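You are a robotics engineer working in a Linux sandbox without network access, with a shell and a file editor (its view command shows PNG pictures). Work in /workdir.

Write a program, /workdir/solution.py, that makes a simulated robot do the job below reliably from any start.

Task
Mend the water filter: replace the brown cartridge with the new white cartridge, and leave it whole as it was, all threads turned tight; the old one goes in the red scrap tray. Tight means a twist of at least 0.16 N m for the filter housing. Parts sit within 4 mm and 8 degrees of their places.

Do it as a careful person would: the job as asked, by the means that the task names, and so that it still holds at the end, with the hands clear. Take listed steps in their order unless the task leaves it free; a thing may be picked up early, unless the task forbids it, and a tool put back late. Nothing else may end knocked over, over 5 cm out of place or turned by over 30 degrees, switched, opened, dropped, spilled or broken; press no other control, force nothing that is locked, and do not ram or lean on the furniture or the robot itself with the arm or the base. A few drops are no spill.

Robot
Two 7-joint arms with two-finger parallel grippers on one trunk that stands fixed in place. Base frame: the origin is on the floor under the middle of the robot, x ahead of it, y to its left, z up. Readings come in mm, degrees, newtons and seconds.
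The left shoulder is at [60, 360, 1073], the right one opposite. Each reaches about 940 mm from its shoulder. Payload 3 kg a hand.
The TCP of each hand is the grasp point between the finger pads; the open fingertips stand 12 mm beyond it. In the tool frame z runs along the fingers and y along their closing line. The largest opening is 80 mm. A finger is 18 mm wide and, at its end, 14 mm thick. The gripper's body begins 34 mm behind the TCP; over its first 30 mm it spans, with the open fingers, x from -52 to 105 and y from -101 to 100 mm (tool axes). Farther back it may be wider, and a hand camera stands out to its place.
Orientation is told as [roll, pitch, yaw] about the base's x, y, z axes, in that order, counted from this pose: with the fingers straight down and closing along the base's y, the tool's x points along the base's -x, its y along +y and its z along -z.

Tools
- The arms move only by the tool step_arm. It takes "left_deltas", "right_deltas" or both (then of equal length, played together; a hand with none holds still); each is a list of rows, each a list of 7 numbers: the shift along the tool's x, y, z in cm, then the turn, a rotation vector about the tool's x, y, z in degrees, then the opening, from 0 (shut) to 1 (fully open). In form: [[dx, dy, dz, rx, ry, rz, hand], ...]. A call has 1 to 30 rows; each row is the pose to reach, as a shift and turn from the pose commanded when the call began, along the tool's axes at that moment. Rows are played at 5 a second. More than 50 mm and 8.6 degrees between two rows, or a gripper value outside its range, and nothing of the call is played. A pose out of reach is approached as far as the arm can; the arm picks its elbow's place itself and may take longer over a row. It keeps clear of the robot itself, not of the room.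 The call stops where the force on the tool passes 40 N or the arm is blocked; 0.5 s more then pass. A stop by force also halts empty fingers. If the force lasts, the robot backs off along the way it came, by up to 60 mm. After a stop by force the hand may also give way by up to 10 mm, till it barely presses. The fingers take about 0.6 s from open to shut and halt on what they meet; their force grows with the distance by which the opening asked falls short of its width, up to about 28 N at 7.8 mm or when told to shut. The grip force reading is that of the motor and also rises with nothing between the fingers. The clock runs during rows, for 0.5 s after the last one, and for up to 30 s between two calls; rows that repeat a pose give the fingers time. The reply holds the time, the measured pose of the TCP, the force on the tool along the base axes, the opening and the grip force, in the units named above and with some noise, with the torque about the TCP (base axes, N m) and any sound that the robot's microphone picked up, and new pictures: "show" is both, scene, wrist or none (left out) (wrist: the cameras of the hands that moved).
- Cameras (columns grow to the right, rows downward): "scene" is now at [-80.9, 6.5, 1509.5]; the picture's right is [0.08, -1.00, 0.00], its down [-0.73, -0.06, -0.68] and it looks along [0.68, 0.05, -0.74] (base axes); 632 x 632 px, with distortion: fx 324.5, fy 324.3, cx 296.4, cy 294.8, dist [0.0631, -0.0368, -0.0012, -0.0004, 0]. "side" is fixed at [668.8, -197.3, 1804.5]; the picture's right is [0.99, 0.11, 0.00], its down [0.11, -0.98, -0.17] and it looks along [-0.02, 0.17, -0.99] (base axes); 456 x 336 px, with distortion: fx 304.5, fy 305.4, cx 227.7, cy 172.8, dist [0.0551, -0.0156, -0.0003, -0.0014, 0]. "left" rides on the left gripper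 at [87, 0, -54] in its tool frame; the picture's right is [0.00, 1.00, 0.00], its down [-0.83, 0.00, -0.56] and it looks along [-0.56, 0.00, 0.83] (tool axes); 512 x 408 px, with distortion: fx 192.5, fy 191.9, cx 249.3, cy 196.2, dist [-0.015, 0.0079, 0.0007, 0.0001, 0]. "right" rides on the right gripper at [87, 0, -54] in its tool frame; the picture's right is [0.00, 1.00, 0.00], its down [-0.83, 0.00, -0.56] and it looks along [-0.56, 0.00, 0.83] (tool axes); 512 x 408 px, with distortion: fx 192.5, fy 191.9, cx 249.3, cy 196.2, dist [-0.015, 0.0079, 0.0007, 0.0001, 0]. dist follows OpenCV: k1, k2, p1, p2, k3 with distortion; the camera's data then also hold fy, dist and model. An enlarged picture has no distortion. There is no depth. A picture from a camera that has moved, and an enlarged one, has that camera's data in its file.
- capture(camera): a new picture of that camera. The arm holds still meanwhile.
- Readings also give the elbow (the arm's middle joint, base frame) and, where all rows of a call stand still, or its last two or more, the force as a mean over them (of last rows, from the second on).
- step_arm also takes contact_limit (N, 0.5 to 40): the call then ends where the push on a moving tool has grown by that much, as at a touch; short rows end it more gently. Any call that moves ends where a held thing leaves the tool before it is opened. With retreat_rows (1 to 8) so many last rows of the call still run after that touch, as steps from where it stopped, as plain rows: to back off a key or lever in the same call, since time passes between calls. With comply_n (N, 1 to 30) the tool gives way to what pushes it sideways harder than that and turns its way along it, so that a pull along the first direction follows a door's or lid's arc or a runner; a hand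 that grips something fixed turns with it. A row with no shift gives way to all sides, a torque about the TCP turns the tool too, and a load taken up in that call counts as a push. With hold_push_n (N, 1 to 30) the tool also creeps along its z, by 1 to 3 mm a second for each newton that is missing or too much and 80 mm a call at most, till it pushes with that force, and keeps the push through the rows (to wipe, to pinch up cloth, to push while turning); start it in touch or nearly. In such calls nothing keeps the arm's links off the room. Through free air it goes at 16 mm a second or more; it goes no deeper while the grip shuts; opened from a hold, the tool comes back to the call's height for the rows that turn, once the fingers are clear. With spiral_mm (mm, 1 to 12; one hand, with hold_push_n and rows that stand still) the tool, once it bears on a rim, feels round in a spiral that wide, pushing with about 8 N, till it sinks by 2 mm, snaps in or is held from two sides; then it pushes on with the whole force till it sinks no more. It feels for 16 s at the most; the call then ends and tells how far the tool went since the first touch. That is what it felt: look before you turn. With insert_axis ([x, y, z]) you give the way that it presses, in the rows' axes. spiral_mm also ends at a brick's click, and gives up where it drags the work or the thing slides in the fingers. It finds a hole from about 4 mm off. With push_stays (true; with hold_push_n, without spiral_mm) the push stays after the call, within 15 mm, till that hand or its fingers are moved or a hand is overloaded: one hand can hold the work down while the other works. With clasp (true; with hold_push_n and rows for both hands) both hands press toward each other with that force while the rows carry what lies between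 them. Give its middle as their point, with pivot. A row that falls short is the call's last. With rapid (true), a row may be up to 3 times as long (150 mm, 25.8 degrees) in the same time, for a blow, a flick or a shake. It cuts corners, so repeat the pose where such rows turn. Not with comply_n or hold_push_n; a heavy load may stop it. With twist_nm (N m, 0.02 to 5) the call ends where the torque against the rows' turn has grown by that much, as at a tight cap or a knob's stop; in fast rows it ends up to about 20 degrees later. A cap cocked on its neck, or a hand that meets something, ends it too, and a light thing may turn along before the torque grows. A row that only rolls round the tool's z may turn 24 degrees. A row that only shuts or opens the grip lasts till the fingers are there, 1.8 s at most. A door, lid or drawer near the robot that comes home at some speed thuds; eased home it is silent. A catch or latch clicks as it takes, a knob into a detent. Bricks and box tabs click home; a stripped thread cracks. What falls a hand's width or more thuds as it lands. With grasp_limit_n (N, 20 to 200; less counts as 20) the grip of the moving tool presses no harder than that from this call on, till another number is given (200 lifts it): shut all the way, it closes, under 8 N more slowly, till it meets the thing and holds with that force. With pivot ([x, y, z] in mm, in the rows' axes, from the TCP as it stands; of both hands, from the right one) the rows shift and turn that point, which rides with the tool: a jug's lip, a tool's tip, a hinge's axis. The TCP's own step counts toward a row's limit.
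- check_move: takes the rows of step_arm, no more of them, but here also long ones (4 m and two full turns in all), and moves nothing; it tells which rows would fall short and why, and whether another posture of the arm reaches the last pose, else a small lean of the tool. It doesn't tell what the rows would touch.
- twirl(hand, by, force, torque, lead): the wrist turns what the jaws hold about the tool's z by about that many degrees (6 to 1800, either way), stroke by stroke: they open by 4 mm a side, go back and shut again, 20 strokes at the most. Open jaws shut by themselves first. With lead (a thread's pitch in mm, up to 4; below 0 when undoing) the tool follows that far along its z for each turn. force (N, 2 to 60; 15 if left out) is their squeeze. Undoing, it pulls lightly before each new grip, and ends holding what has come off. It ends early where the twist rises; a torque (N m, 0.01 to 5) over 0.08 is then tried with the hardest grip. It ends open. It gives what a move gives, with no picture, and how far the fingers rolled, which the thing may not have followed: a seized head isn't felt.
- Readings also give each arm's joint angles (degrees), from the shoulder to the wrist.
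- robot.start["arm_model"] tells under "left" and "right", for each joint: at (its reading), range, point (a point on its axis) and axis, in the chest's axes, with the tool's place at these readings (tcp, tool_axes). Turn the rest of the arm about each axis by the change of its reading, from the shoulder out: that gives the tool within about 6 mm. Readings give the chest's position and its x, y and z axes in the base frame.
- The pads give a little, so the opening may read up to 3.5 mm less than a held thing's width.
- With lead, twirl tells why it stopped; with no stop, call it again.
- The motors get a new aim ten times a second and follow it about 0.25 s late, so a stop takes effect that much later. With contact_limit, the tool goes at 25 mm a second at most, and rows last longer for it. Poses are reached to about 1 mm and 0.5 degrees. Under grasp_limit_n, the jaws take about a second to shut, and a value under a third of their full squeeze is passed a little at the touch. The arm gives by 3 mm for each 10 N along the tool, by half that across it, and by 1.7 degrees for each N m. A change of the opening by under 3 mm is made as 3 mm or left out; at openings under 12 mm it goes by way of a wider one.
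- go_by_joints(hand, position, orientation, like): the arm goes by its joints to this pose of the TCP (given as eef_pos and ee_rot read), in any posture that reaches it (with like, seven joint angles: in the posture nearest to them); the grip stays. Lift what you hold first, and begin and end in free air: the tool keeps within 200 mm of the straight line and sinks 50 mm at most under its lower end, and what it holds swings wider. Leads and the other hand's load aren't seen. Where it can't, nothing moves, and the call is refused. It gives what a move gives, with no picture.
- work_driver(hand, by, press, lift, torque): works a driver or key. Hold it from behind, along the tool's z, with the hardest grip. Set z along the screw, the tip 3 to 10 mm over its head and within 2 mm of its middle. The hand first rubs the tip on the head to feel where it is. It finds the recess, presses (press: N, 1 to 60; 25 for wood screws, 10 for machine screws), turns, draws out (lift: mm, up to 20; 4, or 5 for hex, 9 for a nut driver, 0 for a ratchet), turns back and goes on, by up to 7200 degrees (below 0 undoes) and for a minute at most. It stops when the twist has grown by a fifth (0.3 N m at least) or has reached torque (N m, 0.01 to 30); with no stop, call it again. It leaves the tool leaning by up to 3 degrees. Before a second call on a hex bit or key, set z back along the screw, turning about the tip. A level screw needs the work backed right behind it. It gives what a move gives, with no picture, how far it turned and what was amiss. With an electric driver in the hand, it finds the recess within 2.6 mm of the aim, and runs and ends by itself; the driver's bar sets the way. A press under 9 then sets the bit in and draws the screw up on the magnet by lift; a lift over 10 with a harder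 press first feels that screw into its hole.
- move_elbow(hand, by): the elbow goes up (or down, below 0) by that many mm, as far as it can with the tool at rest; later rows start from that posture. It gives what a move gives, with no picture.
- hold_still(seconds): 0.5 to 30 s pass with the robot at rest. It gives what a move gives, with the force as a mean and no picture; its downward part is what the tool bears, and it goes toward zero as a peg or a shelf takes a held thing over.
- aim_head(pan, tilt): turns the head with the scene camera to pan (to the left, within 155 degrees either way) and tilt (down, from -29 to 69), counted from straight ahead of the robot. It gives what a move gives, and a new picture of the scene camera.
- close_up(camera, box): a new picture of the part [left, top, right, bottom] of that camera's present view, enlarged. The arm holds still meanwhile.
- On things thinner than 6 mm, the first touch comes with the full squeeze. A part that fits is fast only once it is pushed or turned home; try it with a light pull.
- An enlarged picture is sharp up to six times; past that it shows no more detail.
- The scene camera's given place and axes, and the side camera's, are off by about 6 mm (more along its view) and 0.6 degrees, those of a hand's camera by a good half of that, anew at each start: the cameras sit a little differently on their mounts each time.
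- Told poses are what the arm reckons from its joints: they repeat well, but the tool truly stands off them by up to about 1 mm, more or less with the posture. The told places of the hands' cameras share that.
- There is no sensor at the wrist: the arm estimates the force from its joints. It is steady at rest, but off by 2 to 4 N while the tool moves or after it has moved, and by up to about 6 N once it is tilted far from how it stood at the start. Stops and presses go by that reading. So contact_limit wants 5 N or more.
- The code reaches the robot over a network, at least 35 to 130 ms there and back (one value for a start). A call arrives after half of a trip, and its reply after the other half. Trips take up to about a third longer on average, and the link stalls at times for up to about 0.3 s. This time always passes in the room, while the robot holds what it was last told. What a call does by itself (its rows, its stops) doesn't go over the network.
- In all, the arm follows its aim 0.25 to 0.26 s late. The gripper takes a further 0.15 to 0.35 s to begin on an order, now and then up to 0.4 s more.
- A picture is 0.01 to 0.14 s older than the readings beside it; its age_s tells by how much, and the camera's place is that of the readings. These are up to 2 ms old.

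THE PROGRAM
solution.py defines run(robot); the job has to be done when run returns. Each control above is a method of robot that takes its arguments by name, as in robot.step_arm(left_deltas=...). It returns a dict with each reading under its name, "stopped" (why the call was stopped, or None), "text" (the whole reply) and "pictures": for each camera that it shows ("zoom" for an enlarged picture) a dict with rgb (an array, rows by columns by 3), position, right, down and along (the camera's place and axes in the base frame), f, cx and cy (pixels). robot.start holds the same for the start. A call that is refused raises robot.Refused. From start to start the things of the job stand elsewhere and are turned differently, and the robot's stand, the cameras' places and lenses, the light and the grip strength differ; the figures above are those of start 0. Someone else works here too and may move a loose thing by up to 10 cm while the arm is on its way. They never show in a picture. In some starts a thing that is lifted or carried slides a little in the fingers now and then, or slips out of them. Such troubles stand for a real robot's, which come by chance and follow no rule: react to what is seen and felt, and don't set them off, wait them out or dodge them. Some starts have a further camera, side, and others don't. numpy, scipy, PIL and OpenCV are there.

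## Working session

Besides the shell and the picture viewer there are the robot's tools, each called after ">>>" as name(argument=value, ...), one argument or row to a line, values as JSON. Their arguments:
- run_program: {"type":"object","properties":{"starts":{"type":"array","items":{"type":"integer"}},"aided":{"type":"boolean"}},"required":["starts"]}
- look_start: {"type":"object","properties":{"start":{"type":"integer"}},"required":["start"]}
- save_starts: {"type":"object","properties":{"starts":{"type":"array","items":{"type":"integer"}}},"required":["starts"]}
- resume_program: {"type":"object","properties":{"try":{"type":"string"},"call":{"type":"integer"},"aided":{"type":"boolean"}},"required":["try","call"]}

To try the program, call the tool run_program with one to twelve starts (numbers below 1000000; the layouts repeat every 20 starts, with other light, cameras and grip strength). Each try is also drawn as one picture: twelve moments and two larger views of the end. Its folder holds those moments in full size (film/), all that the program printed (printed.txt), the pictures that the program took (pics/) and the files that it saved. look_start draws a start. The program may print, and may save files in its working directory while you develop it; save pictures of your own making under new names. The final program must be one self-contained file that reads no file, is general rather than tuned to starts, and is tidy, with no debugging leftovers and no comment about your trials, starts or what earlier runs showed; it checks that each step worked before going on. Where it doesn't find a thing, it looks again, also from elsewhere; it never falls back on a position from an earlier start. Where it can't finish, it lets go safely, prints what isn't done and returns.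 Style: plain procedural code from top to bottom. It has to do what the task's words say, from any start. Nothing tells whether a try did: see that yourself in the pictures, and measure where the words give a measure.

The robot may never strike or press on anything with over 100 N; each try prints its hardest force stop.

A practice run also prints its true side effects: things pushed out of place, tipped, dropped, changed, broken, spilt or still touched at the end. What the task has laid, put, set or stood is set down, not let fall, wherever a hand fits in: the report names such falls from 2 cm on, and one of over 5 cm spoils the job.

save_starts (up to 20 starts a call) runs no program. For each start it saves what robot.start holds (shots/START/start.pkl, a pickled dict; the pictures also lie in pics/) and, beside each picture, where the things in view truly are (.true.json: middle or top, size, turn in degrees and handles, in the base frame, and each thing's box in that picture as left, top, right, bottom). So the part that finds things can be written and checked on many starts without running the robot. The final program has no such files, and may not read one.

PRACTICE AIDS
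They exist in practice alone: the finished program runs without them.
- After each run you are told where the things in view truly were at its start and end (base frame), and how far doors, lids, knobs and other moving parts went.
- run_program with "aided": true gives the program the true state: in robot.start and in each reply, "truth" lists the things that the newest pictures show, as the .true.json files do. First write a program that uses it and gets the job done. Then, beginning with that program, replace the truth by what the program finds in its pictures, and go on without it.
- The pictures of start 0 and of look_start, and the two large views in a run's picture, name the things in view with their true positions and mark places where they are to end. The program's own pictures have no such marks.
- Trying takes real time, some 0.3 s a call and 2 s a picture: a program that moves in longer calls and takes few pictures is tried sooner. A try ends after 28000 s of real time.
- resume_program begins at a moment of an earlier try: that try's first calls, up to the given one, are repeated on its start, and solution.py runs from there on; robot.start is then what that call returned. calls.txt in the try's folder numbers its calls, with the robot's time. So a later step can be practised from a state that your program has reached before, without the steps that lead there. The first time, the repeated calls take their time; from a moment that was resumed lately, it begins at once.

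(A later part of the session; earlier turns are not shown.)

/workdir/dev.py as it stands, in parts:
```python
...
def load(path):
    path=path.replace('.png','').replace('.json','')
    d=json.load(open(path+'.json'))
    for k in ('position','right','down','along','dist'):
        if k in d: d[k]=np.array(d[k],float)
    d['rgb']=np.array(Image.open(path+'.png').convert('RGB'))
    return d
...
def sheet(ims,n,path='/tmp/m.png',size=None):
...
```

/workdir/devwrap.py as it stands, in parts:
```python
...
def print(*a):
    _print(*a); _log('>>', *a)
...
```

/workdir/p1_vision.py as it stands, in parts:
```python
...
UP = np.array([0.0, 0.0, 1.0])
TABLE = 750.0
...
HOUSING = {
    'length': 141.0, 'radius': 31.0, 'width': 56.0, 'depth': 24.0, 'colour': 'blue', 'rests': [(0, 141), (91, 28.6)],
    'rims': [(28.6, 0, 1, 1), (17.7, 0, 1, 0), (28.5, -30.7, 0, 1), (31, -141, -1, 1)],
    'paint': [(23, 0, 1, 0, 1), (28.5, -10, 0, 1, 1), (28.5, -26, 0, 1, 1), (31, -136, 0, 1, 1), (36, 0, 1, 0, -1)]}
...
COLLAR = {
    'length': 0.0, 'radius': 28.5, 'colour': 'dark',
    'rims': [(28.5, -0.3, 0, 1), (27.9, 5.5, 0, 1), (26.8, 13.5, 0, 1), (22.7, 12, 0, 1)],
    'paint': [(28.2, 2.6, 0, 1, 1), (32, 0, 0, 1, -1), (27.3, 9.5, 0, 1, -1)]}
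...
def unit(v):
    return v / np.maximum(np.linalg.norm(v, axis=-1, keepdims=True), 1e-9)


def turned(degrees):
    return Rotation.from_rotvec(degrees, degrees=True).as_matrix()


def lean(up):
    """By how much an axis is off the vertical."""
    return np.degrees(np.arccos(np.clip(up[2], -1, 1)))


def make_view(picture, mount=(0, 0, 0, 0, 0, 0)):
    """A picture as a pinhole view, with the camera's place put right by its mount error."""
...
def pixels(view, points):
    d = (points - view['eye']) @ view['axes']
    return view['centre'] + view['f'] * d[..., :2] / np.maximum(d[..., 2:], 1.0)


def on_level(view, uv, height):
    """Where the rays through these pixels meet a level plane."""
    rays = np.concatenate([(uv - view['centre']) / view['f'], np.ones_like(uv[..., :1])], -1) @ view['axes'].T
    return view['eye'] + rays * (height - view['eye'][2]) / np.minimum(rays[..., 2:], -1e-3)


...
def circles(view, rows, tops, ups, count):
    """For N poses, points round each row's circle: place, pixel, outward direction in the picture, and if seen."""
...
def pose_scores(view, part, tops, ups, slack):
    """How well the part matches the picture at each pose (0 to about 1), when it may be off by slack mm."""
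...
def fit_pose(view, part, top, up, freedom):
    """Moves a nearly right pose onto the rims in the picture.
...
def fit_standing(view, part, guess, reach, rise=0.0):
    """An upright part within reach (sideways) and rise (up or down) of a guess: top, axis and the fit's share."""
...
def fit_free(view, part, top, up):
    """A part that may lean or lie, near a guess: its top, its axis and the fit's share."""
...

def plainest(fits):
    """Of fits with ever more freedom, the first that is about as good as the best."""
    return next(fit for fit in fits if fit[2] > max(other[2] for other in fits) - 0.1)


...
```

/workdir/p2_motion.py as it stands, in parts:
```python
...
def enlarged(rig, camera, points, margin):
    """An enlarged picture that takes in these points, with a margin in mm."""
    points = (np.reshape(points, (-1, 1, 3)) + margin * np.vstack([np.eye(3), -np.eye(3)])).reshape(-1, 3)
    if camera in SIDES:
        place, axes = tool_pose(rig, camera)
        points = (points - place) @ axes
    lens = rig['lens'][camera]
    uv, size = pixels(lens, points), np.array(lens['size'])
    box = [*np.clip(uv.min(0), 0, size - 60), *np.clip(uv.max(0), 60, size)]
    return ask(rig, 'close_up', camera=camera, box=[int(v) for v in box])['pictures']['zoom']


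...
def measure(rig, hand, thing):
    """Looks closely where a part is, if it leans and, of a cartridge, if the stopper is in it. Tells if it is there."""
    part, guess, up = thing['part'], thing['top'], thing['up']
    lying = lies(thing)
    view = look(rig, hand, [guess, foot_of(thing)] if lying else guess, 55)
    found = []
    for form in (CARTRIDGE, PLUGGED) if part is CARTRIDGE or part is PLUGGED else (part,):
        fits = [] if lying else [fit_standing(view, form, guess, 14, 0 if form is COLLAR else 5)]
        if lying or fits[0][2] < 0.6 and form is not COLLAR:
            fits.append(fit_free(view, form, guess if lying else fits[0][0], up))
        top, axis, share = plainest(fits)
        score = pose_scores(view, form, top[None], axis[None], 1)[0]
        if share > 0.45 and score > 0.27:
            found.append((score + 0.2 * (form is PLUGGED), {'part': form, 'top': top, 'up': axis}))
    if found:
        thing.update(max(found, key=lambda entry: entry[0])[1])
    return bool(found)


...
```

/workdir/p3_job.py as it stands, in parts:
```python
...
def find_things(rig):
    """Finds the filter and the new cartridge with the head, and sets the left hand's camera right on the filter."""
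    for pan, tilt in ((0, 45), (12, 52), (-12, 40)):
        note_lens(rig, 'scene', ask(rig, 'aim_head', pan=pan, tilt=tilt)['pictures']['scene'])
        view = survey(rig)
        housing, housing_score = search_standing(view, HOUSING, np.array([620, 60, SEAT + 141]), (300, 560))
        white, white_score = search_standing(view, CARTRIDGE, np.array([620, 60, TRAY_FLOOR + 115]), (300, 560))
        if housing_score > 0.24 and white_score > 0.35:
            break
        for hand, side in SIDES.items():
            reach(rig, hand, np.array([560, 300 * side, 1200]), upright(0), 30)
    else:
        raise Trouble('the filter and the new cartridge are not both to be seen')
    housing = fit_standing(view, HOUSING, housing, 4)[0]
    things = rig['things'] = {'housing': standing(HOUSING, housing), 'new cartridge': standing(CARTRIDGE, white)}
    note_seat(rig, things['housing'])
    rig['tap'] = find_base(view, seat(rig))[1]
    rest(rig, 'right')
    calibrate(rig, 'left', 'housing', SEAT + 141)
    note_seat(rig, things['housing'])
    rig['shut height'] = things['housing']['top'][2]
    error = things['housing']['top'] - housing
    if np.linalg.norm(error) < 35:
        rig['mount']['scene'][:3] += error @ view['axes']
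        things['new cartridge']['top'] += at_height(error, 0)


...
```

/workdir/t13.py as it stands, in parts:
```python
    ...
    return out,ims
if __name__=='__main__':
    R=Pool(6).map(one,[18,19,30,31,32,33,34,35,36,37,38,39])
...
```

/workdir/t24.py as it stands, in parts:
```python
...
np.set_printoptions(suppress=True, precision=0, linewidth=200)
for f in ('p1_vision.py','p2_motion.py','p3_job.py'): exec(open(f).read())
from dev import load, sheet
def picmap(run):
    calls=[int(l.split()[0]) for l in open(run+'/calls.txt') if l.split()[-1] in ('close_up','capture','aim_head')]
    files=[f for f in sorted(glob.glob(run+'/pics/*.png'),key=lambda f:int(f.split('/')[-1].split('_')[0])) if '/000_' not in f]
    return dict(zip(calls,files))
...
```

```bash
cd /workdir; for s in 6 15 17; do echo "######## $s"; awk '/INJECTED/{f=1} f' runs/044_start$s/log.txt | grep -v "stand \|free \|elbow [0-9]" | sed -E 's/ elbow \[.*//' | cut -c1-180 | head -48; done
```

```text
######## 6
[177] >> Could not put the housing back: INJECTED topple.
[177] == put the housing back 245.3 wall 320
[178]     at [717.0, 233.7, 920.2] [0.1, -24.8, -29.9] [ -9.  26.  20. 118.   2.  15. -25.]
[179]     at [716.2, 232.9, 920.7] [0.0, -0.1, -30.4] [  1.  31.  12.  99.  -8.  51. -15.]
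[180]     at [763.1, 207.7, 1030.0] [-0.2, 0.0, 0.1] [ 7. 33.  7. 77. -4. 70. 14.]
[181]   anyhow HOUSING [688.8 379.  780.6] [ 0.3  1.  -0. ] 0.43
[182]     at [666.3, 311.9, 857.4] [0.0, -0.1, 72.3] [ 10.  28.  -6. 115.   4.  38.  74.]
[183]   measure True HOUSING [696.5 374.8 778.8] lean 88 err [-41.9 -43.3]
[184]     at [672.6, 309.3, 853.1] [0.0, -0.1, 69.2] [ 10.  29.  -5. 113.   4.  38.  71.]
[185]   measure True HOUSING [698.3 375.7 777.5] lean 87 err [-41.6 -41.8]
[188]     at [672.0, 310.1, 821.0] [0.0, -0.1, 68.3] [ 10.  32.  -5. 113.   4.  35.  70.]
[189]     at [672.4, 310.5, 775.5] [-0.2, 0.4, 68.3] [  9.  38.  -4. 111.   6.  31.  69.]
[191] >> Could not put the housing back: the grip missed the housing.
[191] == put the housing back 265.5 wall 337
[192]     at [672.7, 309.7, 838.7] [-0.2, 0.4, 68.3] [ 10.  30.  -5. 113.   5.  37.  70.]
[193]     at [672.7, 311.5, 849.8] [0.0, -0.1, 68.9] [ 10.  29.  -6. 113.   4.  38.  71.]
[194]   measure False HOUSING [698.3 375.7 777.5] lean 87 err [-41.6 -41.8]
[195]     at [698.5, 374.8, 1030.2] [0.3, 0.3, -0.3] [ -3.  18.   2. 101.  -1.  62.  -1.]
[196]   anyhow HOUSING [690.  392.7 780.6] [ 0.3  1.  -0. ] 0.44
[197]     at [669.4, 324.8, 857.3] [-0.3, 0.3, 72.3] [  9.  28.  -6. 114.   5.  38.  72.]
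[198]   measure False HOUSING [690.  392.7 780.6] lean 91 err [-45.7 -26.3]
[199]     at [669.2, 324.8, 857.3] [-0.1, 0.1, -60.4] [-14.  29.  18. 114. -14.  40. -48.]
[200]     at [698.0, 375.5, 1030.5] [0.2, -0.1, -90.0] [-24.  19.  25. 101.  -9.  62. -86.]
[201]   anyhow HOUSING [643.9 374.4 780.6] [-0.9  0.4 -0. ] 0.37
[202]     at [707.3, 346.9, 857.6] [0.0, 0.4, -23.7] [ -9.  34.  11. 104.  -9.  43. -17.]
[203]   measure True HOUSING [648.2 377.9 781. ] lean 96 err [-1.2 -1.4]
[206]     at [712.1, 351.1, 836.9] [-0.3, -0.3, -22.9] [-10.  36.  11. 104.  -9.  41. -16.]
[207]     at [712.3, 350.5, 790.6] [0.0, 0.4, -22.9] [ -8.  42.  10. 102. -11.  38. -15.]
[208]   grip housing 294.4 54.7 [712.1, 350.5, 790.6] [-1.0, 0.4, -0.4]
[209]     at [712.9, 350.4, 835.4] [0.0, 0.4, -22.9] [-10.  37.  12. 103. -11.  42. -15.]
[210]   stop 296.3 stopped in row 1 (left hand): the held thing left the tool; the commanded pose i
[210]   let go housing 296.3 foot [774.2 323.7 847.1] [-1.5, 1.5, 0.6] LOST
[213]   MOVED 300.2 filter housing [714. 352. 789.] [745. 303. 787.] tilt 86 yaw 82.0
[214]   LOST state [('white car', [556.0, 59.0, 838.0], 0), ('cartridge', [556.0, 59.0, 899.0], 0), ('filter ho', [745.0, 303.0, 787.0], 86), ('brown car', [606.0, -232.0, 811.0], 
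[214]     at [708.9, 350.3, 841.5] [0.0, 0.4, -22.6] [-10.  36.  12. 104. -11.  42. -15.]
[214] >> Could not put the housing back: the housing slipped out.
[214] == put the housing back 300.2 wall 370
[215]     at [708.7, 351.0, 907.3] [0.0, 0.4, -22.6] [-11.  29.  13. 104.  -9.  48. -16.]
[216]     at [644.0, 377.0, 1030.7] [0.0, 0.1, 0.1] [-12.   9.  11. 114.  -2.  58.  -0.]
[217]   anyhow HOUSING [733.  300.5 780.6] [-0.3 -1.  -0. ] 0.36
[218]     at [755.5, 367.5, 858.0] [0.0, 0.2, 72.0] [-0. 40. -0. 92.  0. 48. 71.]
[219]   measure False HOUSING [733.  300.5 780.6] lean 91 err [ 9.8 64.5]
[220]     at [755.0, 367.6, 907.6] [0.0, 0.1, 71.8] [-0. 36. -0. 91.  0. 53. 71.]
[221]     at [755.3, 367.4, 907.4] [0.0, 0.0, -60.0] [-19.  38.  23.  91. -17.  54. -51.]
[222]     at [644.6, 377.0, 1030.3] [0.1, 0.3, -89.8] [-33.  10.  33. 114.  -7.  58. -87.]
[223]   anyhow HOUSING [813.7 282.9 780.6] [ 1.  -0.2 -0. ] 0.34
[224]     at [745.5, 297.3, 858.6] [-0.1, -0.1, -11.9] [ -9.  40.  17.  94. -15.  48.   2.]
[225]   measure True HOUSING [811.5 280.4 783.4] lean 94 err [-0.   0.2]
######## 15
[167] >> Could not put the housing back: INJECTED topple.
[167] == put the housing back 244.2 wall 308
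[168]     at [742.6, 277.8, 920.1] [0.0, -25.3, -10.2] [  2.  27.   5. 115.  -2.  13.  -3.]
[169]     at [742.7, 277.6, 920.2] [-0.2, 0.2, -10.2] [ 3. 34.  4. 93. -3. 54. -2.]
[170]     at [792.9, 268.3, 1029.8] [0.2, 0.1, 0.0] [ 5. 38.  3. 69. -2. 73.  8.]
[171]   anyhow HOUSING [675.9 358.4 780.6] [ 0.1  1.  -0. ] 0.32
[172]     at [668.9, 287.4, 857.7] [0.4, -0.3, -96.1] [-10.  29.  18. 113. -13.  39. -81.]
[173]   measure False HOUSING [675.9 358.4 780.6] lean 91 err [-44.5 -45.7]
[174]     at [669.4, 288.3, 920.4] [0.4, -0.3, -95.9] [-12.  23.  20. 113. -10.  46. -83.]
[175]     at [794.1, 266.9, 1029.2] [-0.3, 0.0, -90.4] [ -4.  40.  18.  68. -12.  74. -78.]
[176]   anyhow HOUSING [639.6 343.  780.6] [-1.   0.2 -0. ] 0.43
[177]     at [616.3, 347.8, 847.0] [-0.3, 0.3, 168.3] [ -32.   26.   32.  125.  -25.   34. -173.]
[178]     at [615.1, 348.7, 846.5] [0.3, 34.9, 167.8] [  -1.   26.   -7.  140.  -37.  -24. -161.]
[179]   measure True HOUSING [642.9 342.8 780.1] lean 95 err [-0.6 -0.9]
[180]     at [634.4, 343.9, 824.8] [-0.1, 35.1, 172.0] [   6.   31.  -11.  137.  -27.  -25. -161.]
[182]     at [660.7, 340.3, 787.0] [-0.1, 34.6, 172.0] [   6.   39.  -10.  130.  -27.  -25. -160.]
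[183]   grip housing 279.4 54.7 [660.4, 339.8, 786.7] [1.6, 0.0, -2.3]
[184]     at [660.5, 340.7, 901.5] [-0.1, 34.5, 172.0] [ -10.   21.    4.  134.  -39.  -11. -154.]
[185]     at [660.2, 340.4, 901.8] [0.1, 0.3, 172.0] [ -32.   26.   36.  116.  -21.   44. -172.]
[186]     at [660.4, 340.7, 901.5] [0.1, 0.0, -60.1] [-12.  22.  14. 116.  -8.  43. -53.]
[187]     at [707.6, 330.1, 948.0] [0.0, 0.1, 29.8] [  2.  25.   0. 103.   0.  52.  32.]
[188]     at [708.0, 330.7, 949.6] [0.0, -60.6, 30.3] [ 74.  65. -82. 125. -54. -17. 120.]
[189]   hold HOUSING top [ -5.2  -1.1 -17.1] tilt [-1. -0.] share 0.49 midz 896.2 true [([712.0, 332.0, 896.0], 0)]
[192]     at [707.1, 330.9, 913.6] [-0.8, -61.4, 30.7] [ 73.  71. -78. 127. -36. -20. 110.]
[194]   stop 300.0 stopped in row 4 (left hand): the force on the tool changed by as much as was as
[194]   let go housing 300.0 foot [712.9 334.  761.8] [0.6, 1.3, -3.8] 
[196]     at [707.4, 331.9, 932.3] [0.1, -61.6, 30.0] [ 74.  65. -76. 130. -26. -18.  94.]
[197]     at [707.9, 331.1, 932.6] [0.1, 0.2, 29.8] [ 10.  26.  -8. 104.   4.  51.  30.]
[198]     at [712.7, 335.0, 952.8] [0.1, -0.2, 0.0] [  5.  25.  -4. 102.   2.  53.   1.]
[199]   measure False HOUSING [712.9 333.8 902.8] lean 0 err [-85.1 -48.1]
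[200]     at [712.5, 333.1, 1030.0] [0.1, 0.1, 0.3] [ 6. 20. -4. 97.  1. 63.  2.]
[201]   anyhow HOUSING [857.3 412.5 780.6] [ 0.9  0.4 -0. ] 0.56
[202]     at [793.8, 383.9, 858.8] [-0.1, -0.2, 24.1] [ 3. 47. -7. 79.  6. 53. 19.]
[203]   measure True HOUSING [860.6 415.2 775.3] lean 92 err [ 0.8 -0.7]
[206]     at [798.4, 382.1, 826.5] [-0.4, 0.1, 28.4] [ 3. 52. -7. 77.  8. 52. 23.]
[208]     at [798.8, 381.3, 779.7] [0.1, -0.1, 28.9] [ 3. 57. -7. 75.  8. 49. 24.]
[209]   grip housing 321.4 54.7 [798.7, 380.8, 779.6] [0.9, -0.7, 0.3]
[210]   stop 322.8 stopped in row 4 (left hand): the held thing left the tool; the commanded pose i
[210]   let go housing 322.8 foot [736.7 347.4 833.6] [0.1, -1.2, -1.7] LOST
[214]   LOST state [('white car', [537.0, 85.0, 838.0], 0), ('cartridge', [537.0, 85.0, 899.0], 0), ('filter ho', [800.0, 382.0, 780.0], 92), ('brown car', [614.0, -223.0, 811.0], 
[214]     at [798.4, 380.5, 833.7] [0.0, -0.2, 28.9] [ 4. 51. -7. 77.  7. 52. 24.]
[214] >> Could not put the housing back: the housing slipped out.
[214] == put the housing back 326.8 wall 399
[214] >> Could not put the housing back: the left hand does not reach.
[214]   elbow None None [ 4. 51. -7. 77.  7. 52. 24.]
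[214] == put the housing back 326.8 wall 399
[214] >> Could not put the housing back: the left hand does not reach.
[214]   elbow None None [ 4. 51. -7. 77.  7. 52. 24.]
######## 17
[181] >> Could not put the housing back: INJECTED topple.
[181] == put the housing back 250.1 wall 313
[182]     at [676.4, 181.9, 920.8] [-0.1, 25.3, 20.5] [10. 38.  3. 83. 12. 80. 29.]
[183]     at [676.7, 182.4, 920.4] [0.1, -0.1, 20.3] [ 17.  26.  -1. 106.   1.  48.  36.]
[184]     at [626.0, 164.2, 1030.6] [-0.1, -0.2, 0.1] [ 17.  11.   2. 111.  -0.  58.  20.]
[185]   anyhow HOUSING [707.2 148.9 809.6] [ 1.  0. -0.] 0.30
[186]     at [636.6, 148.0, 900.8] [-0.1, -0.2, -0.3] [ 18.  24.   3. 113.  -2.  43.  21.]
[187]     at [636.9, 149.6, 887.5] [-0.1, 0.3, 0.3] [ 18.  25.   3. 113.  -1.  42.  21.]
[188]   measure True HOUSING [705.9 149.7 804.2] lean 85 err [-93.4 101.3]
[190]     at [635.5, 149.2, 846.2] [-0.1, -0.1, 0.2] [ 18.  29.   2. 114.  -2.  37.  22.]
[193]     at [635.7, 149.9, 801.0] [0.0, 0.0, 0.2] [ 18.  35.   2. 113.  -2.  33.  22.]
[195] >> Could not put the housing back: the grip missed the housing.
[195] == put the housing back 268.9 wall 327
[196]     at [635.5, 149.3, 901.2] [-0.1, 0.0, 0.2] [ 18.  23.   3. 113.  -2.  43.  21.]
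[197]     at [636.0, 149.5, 899.8] [0.0, 0.0, 0.2] [ 18.  24.   3. 113.  -2.  43.  21.]
[198]     at [635.3, 149.3, 875.1] [0.0, 0.0, 0.2] [ 18.  26.   3. 114.  -2.  40.  22.]
[199]   measure False HOUSING [705.9 149.7 804.2] lean 85 err [-93.4 101.3]
[200]     at [635.2, 149.3, 901.2] [-0.1, 0.0, 0.2] [ 18.  23.   3. 113.  -2.  43.  21.]
[201]     at [706.5, 150.5, 1029.1] [-0.1, 0.1, 0.3] [16. 25.  2. 90. -1. 65. 19.]
[202]   anyhow HOUSING [846.4 144.7 780.6] [ 1.  0. -0.] 0.56
[203]     at [776.5, 144.8, 902.1] [-0.1, 0.0, 0.2] [15. 47.  2. 73. -2. 60. 18.]
[204]     at [776.1, 144.8, 857.3] [0.4, 0.0, -0.3] [16. 50.  2. 74. -2. 56. 18.]
[205]   measure True HOUSING [848.5 143.5 776.3] lean 93 err [2.1 1.7]
[208]     at [777.2, 146.5, 827.7] [-0.4, 0.1, -3.0] [15. 53.  2. 73. -2. 54. 14.]
[209]   stop 286.1 stopped in row 10 (left hand): the force on the tool changed by as much as was a
[211]     at [777.2, 146.6, 827.5] [-0.2, 0.1, -3.0] [15. 53.  2. 73. -2. 54. 14.]
[211] >> Could not put the housing back: the left hand met something.
[211] == put the housing back 288.2 wall 346
[212]     at [776.8, 146.8, 900.4] [-0.1, 0.2, -3.0] [15. 47.  2. 73. -2. 60. 14.]
[213]     at [778.0, 146.9, 901.6] [-0.1, -0.4, -2.5] [15. 47.  2. 74. -2. 59. 15.]
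[214]     at [777.9, 146.2, 855.8] [0.3, 0.2, -2.5] [15. 51.  2. 73. -2. 56. 15.]
[215]   measure True HOUSING [848.3 143.6 776.3] lean 93 err [1.9 1.8]
[216]     at [778.2, 146.8, 828.0] [-0.2, 0.1, -3.0] [15. 53.  2. 73. -2. 54. 14.]
[217]   stop 296.4 stopped in row 10 (left hand): the force on the tool changed by as much as was a
[219]     at [777.5, 146.6, 827.8] [0.4, 0.0, -2.6] [15. 53.  2. 73. -2. 54. 15.]
[219] >> Could not put the housing back: the left hand met something.
[219] == put the housing back 298.5 wall 355
[220]     at [777.8, 146.8, 900.5] [0.4, 0.1, -2.7] [15. 47.  2. 73. -2. 60. 15.]
[221]     at [777.5, 146.6, 901.9] [-0.1, 0.0, -2.7] [15. 47.  2. 73. -2. 60. 15.]
[222]     at [778.5, 146.6, 855.5] [-0.1, 0.0, -2.7] [15. 51.  2. 73. -2. 56. 15.]
[223]   measure True HOUSING [848.4 143.3 775.7] lean 94 err [2.1 0.9]
[225]     at [778.2, 145.8, 828.3] [-0.1, 0.0, -2.2] [15. 53.  2. 73. -2. 54. 15.]
[226]   stop 307.6 stopped in row 10 (left hand): the force on the tool changed by as much as was a
[228]     at [777.1, 146.1, 827.7] [-0.1, 0.0, -2.2] [15. 53.  2. 73. -2. 54. 15.]
[228] >> Could not put the housing back: the left hand met something.
[228] == put the housing back 309.6 wall 364
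[229]     at [777.2, 145.9, 900.7] [0.0, -0.4, -2.2] [15. 47.  2. 74. -2. 59. 15.]
[230]     at [778.2, 145.6, 901.3] [-0.1, 0.1, -2.2] [15. 47.  2. 73. -2. 60. 15.]
```

```bash
cd /workdir && sed -n '/\[18[1-5]\]/p' runs/044_start6/log.txt | grep -v "    at" | cut -c1-200; awk '/^\[22[5-9]\]|^\[2[3-9][0-9]\]/' runs/044_start6/log.txt | grep -v "stand \|elbow [0-9]" | sed -E 's/ elbow \[.*//' | cut -c1-160 | head -40; grep -E "MOVED|LOST state" runs/044_start17/log.txt | cut -c1-250; sed -n '/\[18[5-8]\]/p' runs/044_start17/log.txt | grep -v "    at" | cut -c1-200; cat dev.py | head -40; cat mont.py
```

```text
[181]   anyhow HOUSING [688.8 379.  780.6] [ 0.3  1.  -0. ] 0.43
[183]     free HOUSING [696.5 374.8 778.8] lean 88 share 0.54
[183]   measure True HOUSING [696.5 374.8 778.8] lean 88 err [-41.9 -43.3]
[185]     free HOUSING [698.3 375.7 777.5] lean 87 share 0.56
[185]   measure True HOUSING [698.3 375.7 777.5] lean 87 err [-41.6 -41.8]
[225]     free HOUSING [811.5 280.4 783.4] lean 94 share 0.69
[225]   measure True HOUSING [811.5 280.4 783.4] lean 94 err [-0.   0.2]
[227]     at [745.2, 303.0, 835.7] [0.1, 0.0, -19.0] [-10.  43.  18.  94. -16.  46.  -5.]
[228]     at [744.8, 303.3, 790.1] [0.3, 0.0, -19.0] [ -9.  48.  16.  92. -18.  42.  -4.]
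[229]   grip housing 326.7 54.7 [744.6, 303.0, 790.1] [1.5, 1.3, 0.8]
[230]     at [745.0, 303.4, 839.1] [0.0, -0.1, -18.7] [-10.  42.  17.  94. -16.  46.  -5.]
[231]     at [560.4, 348.1, 1150.4] [0.0, 0.5, -0.2] [-17. -11.  18. 119.   3.  72.  -2.]
[232]   spot [770. 212. 750.]
[233]     at [561.1, 347.4, 1150.1] [0.5, 0.1, -59.8] [-12. -11.  12. 119.   2.  71. -60.]
[234]     at [769.7, 209.7, 839.1] [0.2, -0.2, -165.1] [  -6.   50.   23.   81.  -22.   53. -142.]
[235]     at [769.9, 212.5, 804.9] [0.2, -0.2, -164.9] [  -5.   54.   22.   80.  -23.   50. -142.]
[236]   stop 340.2 stopped in row 8 (left hand): the force on the tool changed by as much as was as
[236]   let go housing 340.2 foot [837.9 230.2 790.3] [-1.2, 0.0, -1.8] 
[238]     at [769.7, 212.7, 850.3] [-0.3, 0.1, -165.0] [  -6.   49.   23.   82.  -22.   54. -142.]
[239]     at [678.5, 188.2, 848.5] [0.2, 0.1, -165.0] [  -8.   36.   26.  106.  -22.   43. -136.]
[240]     at [678.1, 187.6, 848.1] [0.1, 35.0, -165.2] [ 23.  31. -11. 116. -77.  11. -76.]
[241]     free HOUSING [699.6 195.3 783.3] lean 86 share 0.51
[241]   measure True HOUSING [699.6 195.3 783.3] lean 86 err [-0.5 -0.4]
[242]     at [691.3, 193.3, 824.5] [0.1, 34.9, -165.2] [ 23.  35. -12. 112. -79.  10. -74.]
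[245]     at [717.2, 200.0, 787.0] [0.3, 35.3, -165.1] [ 22.  43. -13. 105. -81.   8. -72.]
[247] >> Could not put the housing back: the grip missed the housing.
[247] == put the housing back 359.6 wall 432
[248]     at [717.3, 200.4, 844.5] [0.1, 35.1, -165.1] [ 18.  35.  -8. 110. -72.  11. -84.]
[249]     at [717.3, 199.8, 844.3] [0.1, 0.1, -165.0] [  -9.   42.   26.   96.  -23.   47. -138.]
[250]     at [676.5, 189.4, 847.7] [0.1, 0.1, -165.1] [ -10.   36.   27.  106.  -23.   43. -135.]
[251]     at [675.9, 189.6, 847.2] [-0.2, 34.9, -164.9] [ 22.  30. -10. 117. -78.  12. -76.]
[252]     free HOUSING [700.3 195.3 781.4] lean 87 share 0.57
[252]   measure True HOUSING [700.3 195.3 781.4] lean 87 err [-0.6 -0.2]
[254]     at [692.1, 193.3, 822.9] [-0.3, 34.9, -165.9] [ 21.  36. -10. 112. -80.  10. -74.]
[256]     at [718.1, 199.9, 785.6] [0.2, 35.1, -165.2] [ 20.  44. -11. 104. -81.   8. -72.]
[258] >> Could not put the housing back: the grip missed the housing.
[258] == put the housing back 377.9 wall 447
[259]     at [718.0, 199.7, 842.6] [0.2, 35.0, -165.6] [ 17.  35.  -7. 110. -73.  11. -84.]
[260]     at [717.8, 199.3, 842.9] [0.3, 0.0, -165.4] [  -9.   42.   27.   96.  -24.   47. -138.]
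[261]     at [676.3, 190.4, 845.5] [-0.2, 0.3, -165.8] [ -10.   37.   28.  106.  -24.   43. -135.]
[262]     at [677.0, 189.1, 846.4] [0.1, 35.0, -165.5] [ 19.  31.  -7. 116. -80.  12. -75.]
[263]     free HOUSING [700.7 193.3 783.2] lean 86 share 0.66
[263]   measure True HOUSING [700.7 193.3 783.2] lean 86 err [-0.4 -0.4]
[265]     at [692.3, 191.3, 825.1] [-0.2, 34.9, -165.2] [ 19.  35.  -7. 112. -80.  12. -74.]
[266]     at [718.1, 198.0, 786.6] [0.4, 35.0, -164.4] [ 18.  43.  -8. 104. -82.  10. -72.]
[180]   MOVED 250.1 filter housing [626. 163. 820.] [776. 145. 783.] tilt 94 yaw 88.0
[181]   LOST state [('white car', [729.0, 48.0, 838.0], 0), ('cartridge', [729.0, 48.0, 899.0], 0), ('filter ho', [776.0, 145.0, 783.0], 94), ('brown car', [689.0, -278.0, 811.0], 0)]
[185]   anyhow HOUSING [707.2 148.9 809.6] [ 1.  0. -0.] 0.30
[188]     free HOUSING [705.9 149.7 804.2] lean 85 share 0.73
[188]   measure True HOUSING [705.9 149.7 804.2] lean 85 err [-93.4 101.3]
import json, glob, pickle, numpy as np, cv2
from PIL import Image
def load(path):
    path=path.replace('.png','').replace('.json','')
    d=json.load(open(path+'.json'))
    for k in ('position','right','down','along','dist'):
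        if k in d: d[k]=np.array(d[k],float)
    d['rgb']=np.array(Image.open(path+'.png').convert('RGB'))
    return d
def truth(s):
    th={}
    for f in glob.glob(f'shots/{s}/pics/*.true.json'):
        for t in json.load(open(f))['things']: th[t['name']]=t
    return th
def start(s): return pickle.load(open(f'shots/{s}/start.pkl','rb'))
def sheet(ims,n,path='/tmp/m.png',size=None):
    ims=[cv2.resize(i,size,interpolation=cv2.INTER_AREA) if size else i for i in ims]
    h=max(i.shape[0] for i in ims); w=max(i.shape[1] for i in ims)
    W=np.zeros((h*((len(ims)+n-1)//n),w*min(n,len(ims)),3),np.uint8)
    for k,i in enumerate(ims):
        if i.ndim==2: i=np.dstack([i]*3)
        W[k//n*h:k//n*h+i.shape[0],k%n*w:k%n*w+i.shape[1]]=i
    Image.fromarray(W).save(path)
import sys
from PIL import Image, ImageDraw
fs=sys.argv[2:]; n=int(sys.argv[1])
ims=[Image.open(f).convert('RGB') for f in fs]
w=max(i.width for i in ims); h=max(i.height for i in ims)
W=Image.new('RGB',(w*min(n,len(ims)),h*((len(ims)+n-1)//n)))
for k,i in enumerate(ims):
    ImageDraw.Draw(i).text((3,3),fs[k].split('/')[-1],fill=(255,255,0))
    W.paste(i,((k%n)*w,(k//n)*h))
W.save('/tmp/m.png')
```

```bash
cd /workdir && cat > t25.py <<'EOF'
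import sys, glob
from dev import load, sheet
import cv2
def picmap(run):
    calls=[int(l.split()[0]) for l in open(run+'/calls.txt') if l.split()[-1] in ('close_up','capture','aim_head')]
    files=[f for f in sorted(glob.glob(run+'/pics/*.png'),key=lambda f:int(f.split('/')[-1].split('_')[0])) if '/000_' not in f]
    return dict(zip(calls,files))
if __name__ == '__main__':
    ims=[]
    for a in sys.argv[1:]:
        run,n=a.split(':'); f=picmap('runs/'+run)[int(n)]; im=load(f)['rgb']; k=420/max(im.shape[:2]); im=cv2.resize(im,None,fx=k,fy=k,interpolation=cv2.INTER_AREA)
        cv2.putText(im,a,(4,14),0,0.45,(255,255,0)); ims.append(im); print(a,f)
    sheet(ims,3)
EOF
python t25.py 044_start6:181 044_start6:183 044_start6:241 044_start17:185 044_start17:188 044_start15:171
```

```text
044_start6:181 runs/044_start6/pics/212_zoom.png
044_start6:183 runs/044_start6/pics/214_zoom.png
044_start6:241 runs/044_start6/pics/277_zoom.png
044_start17:185 runs/044_start17/pics/217_zoom.png
044_start17:188 runs/044_start17/pics/220_zoom.png
044_start15:171 runs/044_start15/pics/202_zoom.png
```

View /tmp/m.png

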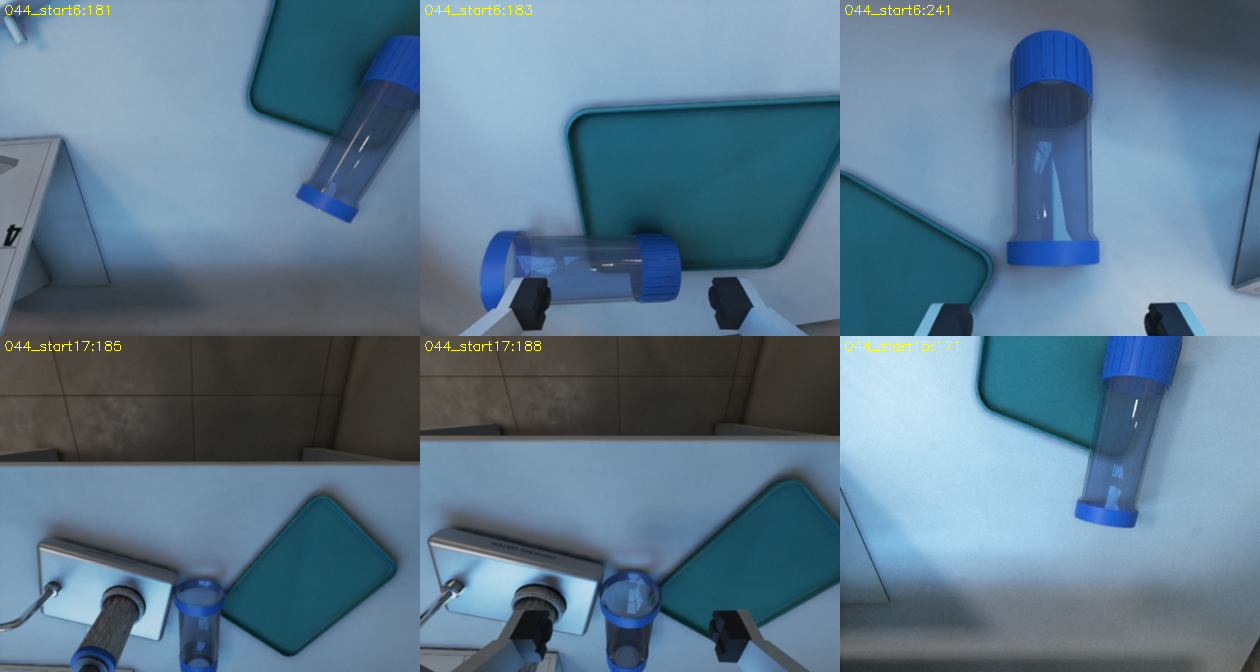

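```bash
cd /workdir && for s in 0 13 1 4; do echo "######## $s"; awk '/INJECTED/{f=1} f' runs/044_start$s/log.txt | grep -v "stand \|free \|elbow [0-9]" | grep -B5 -A0 "met something" | cut -c1-190 | head -14; done; grep -h "blocked" runs/044_start*/log.txt | cut -c1-140
```

```text
######## 0
[183]     at [723.5, 138.4, 867.2] [-0.1, 0.0, -66.5] [  7.  41.  14.  90. -11.  50. -42.] elbow [323.1, 306.9, 1258.9]
[184]   measure True HOUSING [750.6  69.2 794.8] lean 82 err [17.6 33.2]
[187]     at [721.0, 132.3, 833.1] [0.0, 0.3, -64.7] [  9.  44.  12.  90. -12.  47. -39.] elbow [332.0, 301.1, 1243.0]
[188]   stop 261.1 stopped in row 6 (left hand): the force on the tool changed by as much as was as
[190]     at [720.2, 133.3, 832.5] [0.4, 0.1, -64.7] [  9.  44.  12.  91. -12.  46. -39.] elbow [331.2, 301.0, 1245.0]
[190] >> Could not put the housing back: the left hand met something.
######## 13
[215]     at [815.7, 220.0, 940.0] [0.3, -0.1, 29.6] [ 29.  54. -31.  61.  26.  71.  30.] elbow [341.1, 253.8, 1202.0]
[216]     at [817.4, 219.8, 942.1] [0.4, -57.5, 30.0] [ 66.  66. -64. 100.  16.   8.  56.] elbow [252.0, 113.1, 1165.9]
[217]   hold HOUSING top [ -5.    0.5 -18.1] tilt [-0.   0.2] share 0.56 midz 889.7 true [([820.0, 221.0, 889.0], 1)]
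[218]   stop 316.4 stopped in row 3 (left hand): the arm was blocked (forearm on something outside)
[220]     at [817.4, 219.7, 940.0] [0.9, -57.3, 29.6] [ 40.  42. -33.  94. -68.  22. 111.] elbow [292.0, 226.2, 1258.8]
[220] >> Could not put the housing back: the left hand met something.
######## 1
[238]   let go housing 360.6 foot [731.8  15.9 788.9] [2.1, 1.3, -2.1] 
[239] == take the hands clear 362.1 wall 456
[240]     at [732.4, 15.7, 959.7] [0.2, -0.1, 0.1] [ 48.  50. -33.  67.  26.  70.  16.] elbow [285.0, 178.0, 1225.1]
[241]   stop 367.5 stopped in row 13 (left hand): the arm was blocked (forearm on something outside
[243]     at [732.6, 15.8, 959.6] [0.3, -0.2, 0.0] [ 41.  47. -21.  68.  16.  68.  20.] elbow [293.9, 197.8, 1232.8]
[243] >> Could not take the hands clear: the left hand met something.
######## 4
[183]     at [568.0, 94.9, 901.3] [0.3, -0.1, -24.4] [ 16.  18.  12. 122.  -6.  40.   7.] elbow [223.8, 295.8, 1347.8]
[186]     at [571.1, 94.5, 858.5] [-1.9, -0.6, -24.8] [ 15.  23.  12. 122.  -5.  34.   6.] elbow [247.9, 292.1, 1331.2]
[187]   measure True HOUSING [505.  124.  774.4] lean 92 err [1.  0.8]
[188]   stop 259.1 stopped in row 1 (left hand): the force on the tool passed its limit at 43 N (th
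[190]     at [572.1, 95.7, 859.4] [-1.4, -0.3, -24.7] [ 15.  23.  12. 122.  -6.  35.   6.] elbow [247.9, 292.2, 1331.1]
[190] >> Could not put the housing back: the left hand met something.
[190] == put the housing back 260.7 wall 331
[191]     at [571.5, 96.1, 900.7] [-1.2, -0.4, -24.7] [ 14.  18.  13. 122.  -4.  40.   5.] elbow [225.9, 299.0, 1346.8]
[192]     at [568.8, 94.8, 901.5] [0.2, -0.1, -24.6] [ 15.  18.  12. 122.  -6.  40.   7.] elbow [223.8, 297.1, 1348.1]
[193]   stop 263.8 stopped in row 2 (left hand): the force on the tool passed its limit at 40 N (th
[195]     at [568.9, 94.1, 901.7] [0.2, -0.1, -24.7] [ 15.  18.  12. 122.  -6.  40.   7.] elbow [224.0, 297.0, 1347.9]
[195] >> Could not put the housing back: the left hand met something.
--
[205]     at [564.2, 94.7, 901.4] [0.2, 0.2, -24.1] [  7.  18.  21. 123. -10.  41.  11.] elbow [228.1, 309.0, 1348.1]
[241]   stop 367.5 stopped in row 13 (left hand): the arm was blocked (forearm on something outside
[218]   stop 316.4 stopped in row 3 (left hand): the arm was blocked (forearm on something outside)
```

```bash
cd /workdir && ls runs/044_start6/pics | grep -c true; ls runs/044_start6/pics | sed -n '1,8p'; python - <<'EOF'
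import json
d=json.load(open('/workdir/runs/044_start6/pics/277_zoom.json')); print({k:(v if k!='truth' else '...') for k,v in d.items()})
EOF
grep -n "truth" runs/044_start6/calls.txt | head -2; sed -n '241,243p' runs/044_start6/calls.txt | cut -c1-200
```

```text
0
000_left.json
000_left.png
000_right.json
000_right.png
000_scene.json
000_scene.png
000_side.json
000_side.png
{'position': [717.0, 197.6, 942.0], 'right': [0.2548, -0.967, 0.0024], 'down': [-0.967, -0.2548, -0.0117], 'along': [0.0119, 0.0007, -0.9999], 'f': 277.8, 'cx': 257.1, 'cy': 286.5, 'age_s': 0.043}
241 349.3 s close_up
242 351.7 s step_arm
243 354.3 s step_arm
```

```bash
cd /workdir && cp p1_vision.py p1_v3e.py && cp p2_motion.py p2_v3e.py && cp p3_job.py p3_v3e.py && python - <<'EOF'
def edit(path):
    global s, cur
    cur = path; s = open(path).read()
def rep(a, b):
    global s
    assert s.count(a) == 1, (s.count(a), a)
    s = s.replace(a, b); open(cur, 'w').write(s)

edit('p1_vision.py')
rep('''def plainest(fits):''', '''def fit_lying(view, part, top, up):
    """A part that lies flat on the table and looks about like this pose: its top, its axis and the fit's share."""
    top, foot = (on_level(view, pixels(view, end), TABLE + height)
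                 for end, height in ((top, part['rests'][1][1]), (top - part['length'] * up, part['radius'])))
    return fit_pose(view, part, top, unit(top - foot), 3 * np.eye(6)[[0, 1, 5]])


def plainest(fits):''')

edit('p2_motion.py')
rep('''        fits = [] if lying else [fit_standing(view, form, guess, 14, 0 if form is COLLAR else 5)]
        if lying or fits[0][2] < 0.6 and form is not COLLAR:
            fits.append(fit_free(view, form, guess if lying else fits[0][0], up))
''', '''        if lying:
            fits = [fit_free(view, form, guess, up)]
            fits.insert(0, fit_lying(view, form, *fits[0][:2]))
        else:
            fits = [fit_standing(view, form, guess, 14, 0 if form is COLLAR else 5)]
            if fits[0][2] < 0.6 and form is not COLLAR:
                fits.append(fit_free(view, form, fits[0][0], up))
''')
EOF
cat > t26.py <<'EOF'
import sys, pickle, numpy as np, glob, re
np.set_printoptions(suppress=True, precision=1, linewidth=200)
for f in ('p1_vision.py','p2_motion.py','p3_job.py'): exec(open(f).read())
from dev import load, sheet
from t25 import picmap
for run in sorted(glob.glob('runs/044_*')):
    rig,_=pickle.load(open(sorted(glob.glob(run+'/rig_*.pkl'))[-1],'rb')); pm=picmap(run); k=0
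    for l in open(run+'/log.txt'):
        m=re.match(r'\[(\d+)\]\s+measure True HOUSING \[(.*?)\] lean ([89]\d) err \[(.*)\]',l)
        if not m: continue
        k+=1
        if k>4: break
        v=make_view(load(pm[int(m[1])]),rig['mount']['left']); top=np.array(m[2].split(),float)
        best=max(((pose_scores(v,HOUSING,top[None],u[None],2)[0],tuple(u)) for u in [turned([0,0,y])@turned([0,float(m[3]),0])@UP for y in range(0,360,2)]))
        fr=fit_free(v,HOUSING,top,np.array(best[1])); fl=fit_lying(v,HOUSING,*fr[:2])
        sc=lambda f:pose_scores(v,HOUSING,f[0][None],f[1][None],1)[0]
        print(run[9:],m[1],'err',m[4],'| free z %.1f lean %.0f sh %.2f sc %.2f'%(fr[0][2],lean(fr[1]),fr[2],sc(fr)),'| flat z %.1f sh %.2f sc %.2f'%(fl[0][2],fl[2],sc(fl)),'FLAT' if plainest([fl,fr]) is fl else '')
EOF
python t26.py
```

```text
start0 182 err 20.4 38.9 | free z 789.3 lean 92 sh 0.45 sc 0.32 | flat z 778.6 sh 0.35 sc 0.19 
start0 184 err 17.6 33.2 | free z 791.5 lean 91 sh 0.49 sc 0.31 | flat z 778.6 sh 0.31 sc 0.13 
start0 200 err 1. 0. | free z 774.9 lean 92 sh 0.99 sc 0.86 | flat z 778.6 sh 0.78 sc 0.50 
start0 204 err  0.6 -0.3 | free z 774.8 lean 92 sh 0.99 sc 0.88 | flat z 778.6 sh 0.82 sc 0.50 
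start1 176 err 1.5 0.2 | free z 780.3 lean 95 sh 0.90 sc 0.84 | flat z 778.6 sh 0.57 sc 0.49 
start1 178 err 1.6 1.  | free z 780.7 lean 94 sh 0.92 sc 0.83 | flat z 778.6 sh 0.62 sc 0.55 
start1 196 err -0.2  1.  | free z 774.6 lean 94 sh 0.99 sc 0.86 | flat z 778.6 sh 0.59 sc 0.62 
start10 179 err 0.7 0.9 | free z 777.0 lean 91 sh 0.90 sc 0.80 | flat z 778.6 sh 0.58 sc 0.62 
start10 198 err -0.2  0.2 | free z 775.1 lean 93 sh 0.84 sc 0.80 | flat z 778.6 sh 0.52 sc 0.67 
start11 178 err  0.8 -0.6 | free z 775.5 lean 92 sh 0.92 sc 0.82 | flat z 778.6 sh 0.80 sc 0.49 
start11 195 err  1. -1. | free z 775.4 lean 93 sh 0.92 sc 0.87 | flat z 778.6 sh 0.61 sc 0.74 
start11 199 err  0.9 -0.3 | free z 775.6 lean 93 sh 0.90 sc 0.90 | flat z 778.6 sh 0.57 sc 0.77 
start13 187 err 1.5 0.7 | free z 775.0 lean 92 sh 0.95 sc 0.86 | flat z 778.6 sh 0.62 sc 0.43 
start13 189 err 1.6 0.4 | free z 776.0 lean 91 sh 0.88 sc 0.82 | flat z 778.6 sh 0.77 sc 0.47 
start13 207 err 0.3 1.3 | free z 775.2 lean 93 sh 1.00 sc 0.88 | flat z 778.6 sh 0.65 sc 0.80 
start15 179 err -0.6 -0.9 | free z 780.1 lean 95 sh 0.87 sc 0.73 | flat z 778.6 sh 0.60 sc 0.50 
start15 203 err  0.8 -0.7 | free z 775.4 lean 92 sh 0.92 sc 0.83 | flat z 778.6 sh 0.65 sc 0.49 
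start16 205 err -0.6  0.7 | free z 788.3 lean 87 sh 1.00 sc 0.68 | flat z 778.6 sh 0.46 sc 0.24 
start16 221 err 0.4 2.  | free z 774.5 lean 93 sh 1.00 sc 0.88 | flat z 778.6 sh 0.81 sc 0.83 
start17 188 err -93.4 101.3 | free z 804.0 lean 85 sh 0.73 sc 0.39 | flat z 778.6 sh 0.24 sc 0.12 
start17 205 err 2.1 1.7 | free z 776.3 lean 93 sh 0.92 sc 0.81 | flat z 778.6 sh 0.64 sc 0.50 
start17 215 err 1.9 1.8 | free z 776.3 lean 93 sh 0.90 sc 0.80 | flat z 778.6 sh 0.60 sc 0.50 
start17 223 err 2.1 0.9 | free z 775.7 lean 94 sh 0.92 sc 0.78 | flat z 778.6 sh 0.48 sc 0.30 
start4 181 err 0.7 1.2 | free z 774.3 lean 92 sh 0.95 sc 0.83 | flat z 778.6 sh 0.75 sc 0.70 
start4 187 err 1.  0.8 | free z 774.4 lean 92 sh 0.95 sc 0.85 | flat z 778.6 sh 0.72 sc 0.71 
start4 207 err 1.  0.6 | free z 774.2 lean 92 sh 0.95 sc 0.87 | flat z 778.6 sh 0.64 sc 0.75 
start4 227 err 1.1 0.9 | free z 774.3 lean 92 sh 0.95 sc 0.85 | flat z 778.6 sh 0.84 sc 0.72 
start6 183 err -41.9 -43.3 | free z 778.7 lean 89 sh 0.56 sc 0.36 | flat z 778.6 sh 0.32 sc 0.28 
start6 185 err -41.6 -41.8 | free z 777.8 lean 88 sh 0.62 sc 0.42 | flat z 778.6 sh 0.42 sc 0.24 
start6 203 err -1.2 -1.4 | free z 780.7 lean 96 sh 0.89 sc 0.77 | flat z 778.6 sh 0.48 sc 0.22 
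start6 225 err -0.   0.2 | free z 783.4 lean 94 sh 0.67 sc 0.41 | flat z 778.6 sh 0.41 sc 0.13 
start8 192 err 1.1 0.6 | free z 779.9 lean 95 sh 0.94 sc 0.81 | flat z 778.6 sh 0.57 sc 0.52 
start8 210 err 0.5 1.1 | free z 775.2 lean 93 sh 0.89 sc 0.88 | flat z 778.6 sh 0.65 sc 0.78 
```

```bash
cd /workdir && cat > t27.py <<'EOF'
import sys, pickle, numpy as np, glob, re
np.set_printoptions(suppress=True, precision=1, linewidth=200)
for f in ('p1_vision.py','p2_motion.py','p3_job.py'): exec(open(f).read())
from dev import load, sheet
from t25 import picmap
run='runs/044_start6'; rig,_=pickle.load(open(sorted(glob.glob(run+'/rig_*.pkl'))[-1],'rb')); pm=picmap(run)
ims=[]
def draw(v,fit,col,im):
    _,uv,_,seen=circles(v,HOUSING['rims'],fit[0][None],fit[1][None],72)
    for q in uv[seen]: cv2.circle(im,(int(q[0]),int(q[1])),1,col,-1)
sc=lambda f:pose_scores(v,HOUSING,f[0][None],f[1][None],1)[0]
for n,top,y,ln in ((225,(811.5,280.4,783.4),-19,94),(241,(699.6,195.3,783.3),-165,86),(252,(700.3,195.3,781.4),-165,87)):
    v=make_view(load(pm[n]),rig['mount']['left']); top=np.array(top); up=turned([0,0,y])@turned([0,ln,0])@UP
    fr=fit_free(v,HOUSING,top,up); fl=fit_lying(v,HOUSING,*fr[:2]); f2=fit_pose(v,HOUSING,*fl[:2],3*np.eye(6))
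    im=v['rgb'].copy(); draw(v,fr,(255,0,0),im); draw(v,f2,(0,255,0),im)
    for f in (fr,fl,f2): print(n,f[0],'%.0f sh %.2f sc %.2f'%(lean(f[1]),f[2],sc(f)))
    ims.append(im); ims.append((v['blue']*255).astype(np.uint8))
sheet(ims[:4],2)
EOF
python t27.py
```

```text
225 [811.5 280.3 783.5] 94 sh 0.69 sc 0.41
225 [818.1 282.  778.6] 91 sh 0.42 sc 0.09
225 [816.7 280.  780.9] 92 sh 0.50 sc 0.16
241 [699.6 195.3 785.7] 85 sh 0.67 sc 0.44
241 [701.4 194.6 778.6] 91 sh 0.32 sc 0.08
241 [699.7 195.1 786. ] 85 sh 0.71 sc 0.36
252 [700.5 194.3 781.7] 87 sh 0.55 sc 0.47
252 [701.9 194.9 778.6] 91 sh 0.38 sc 0.10
252 [700.5 194.3 781.5] 87 sh 0.65 sc 0.47
```

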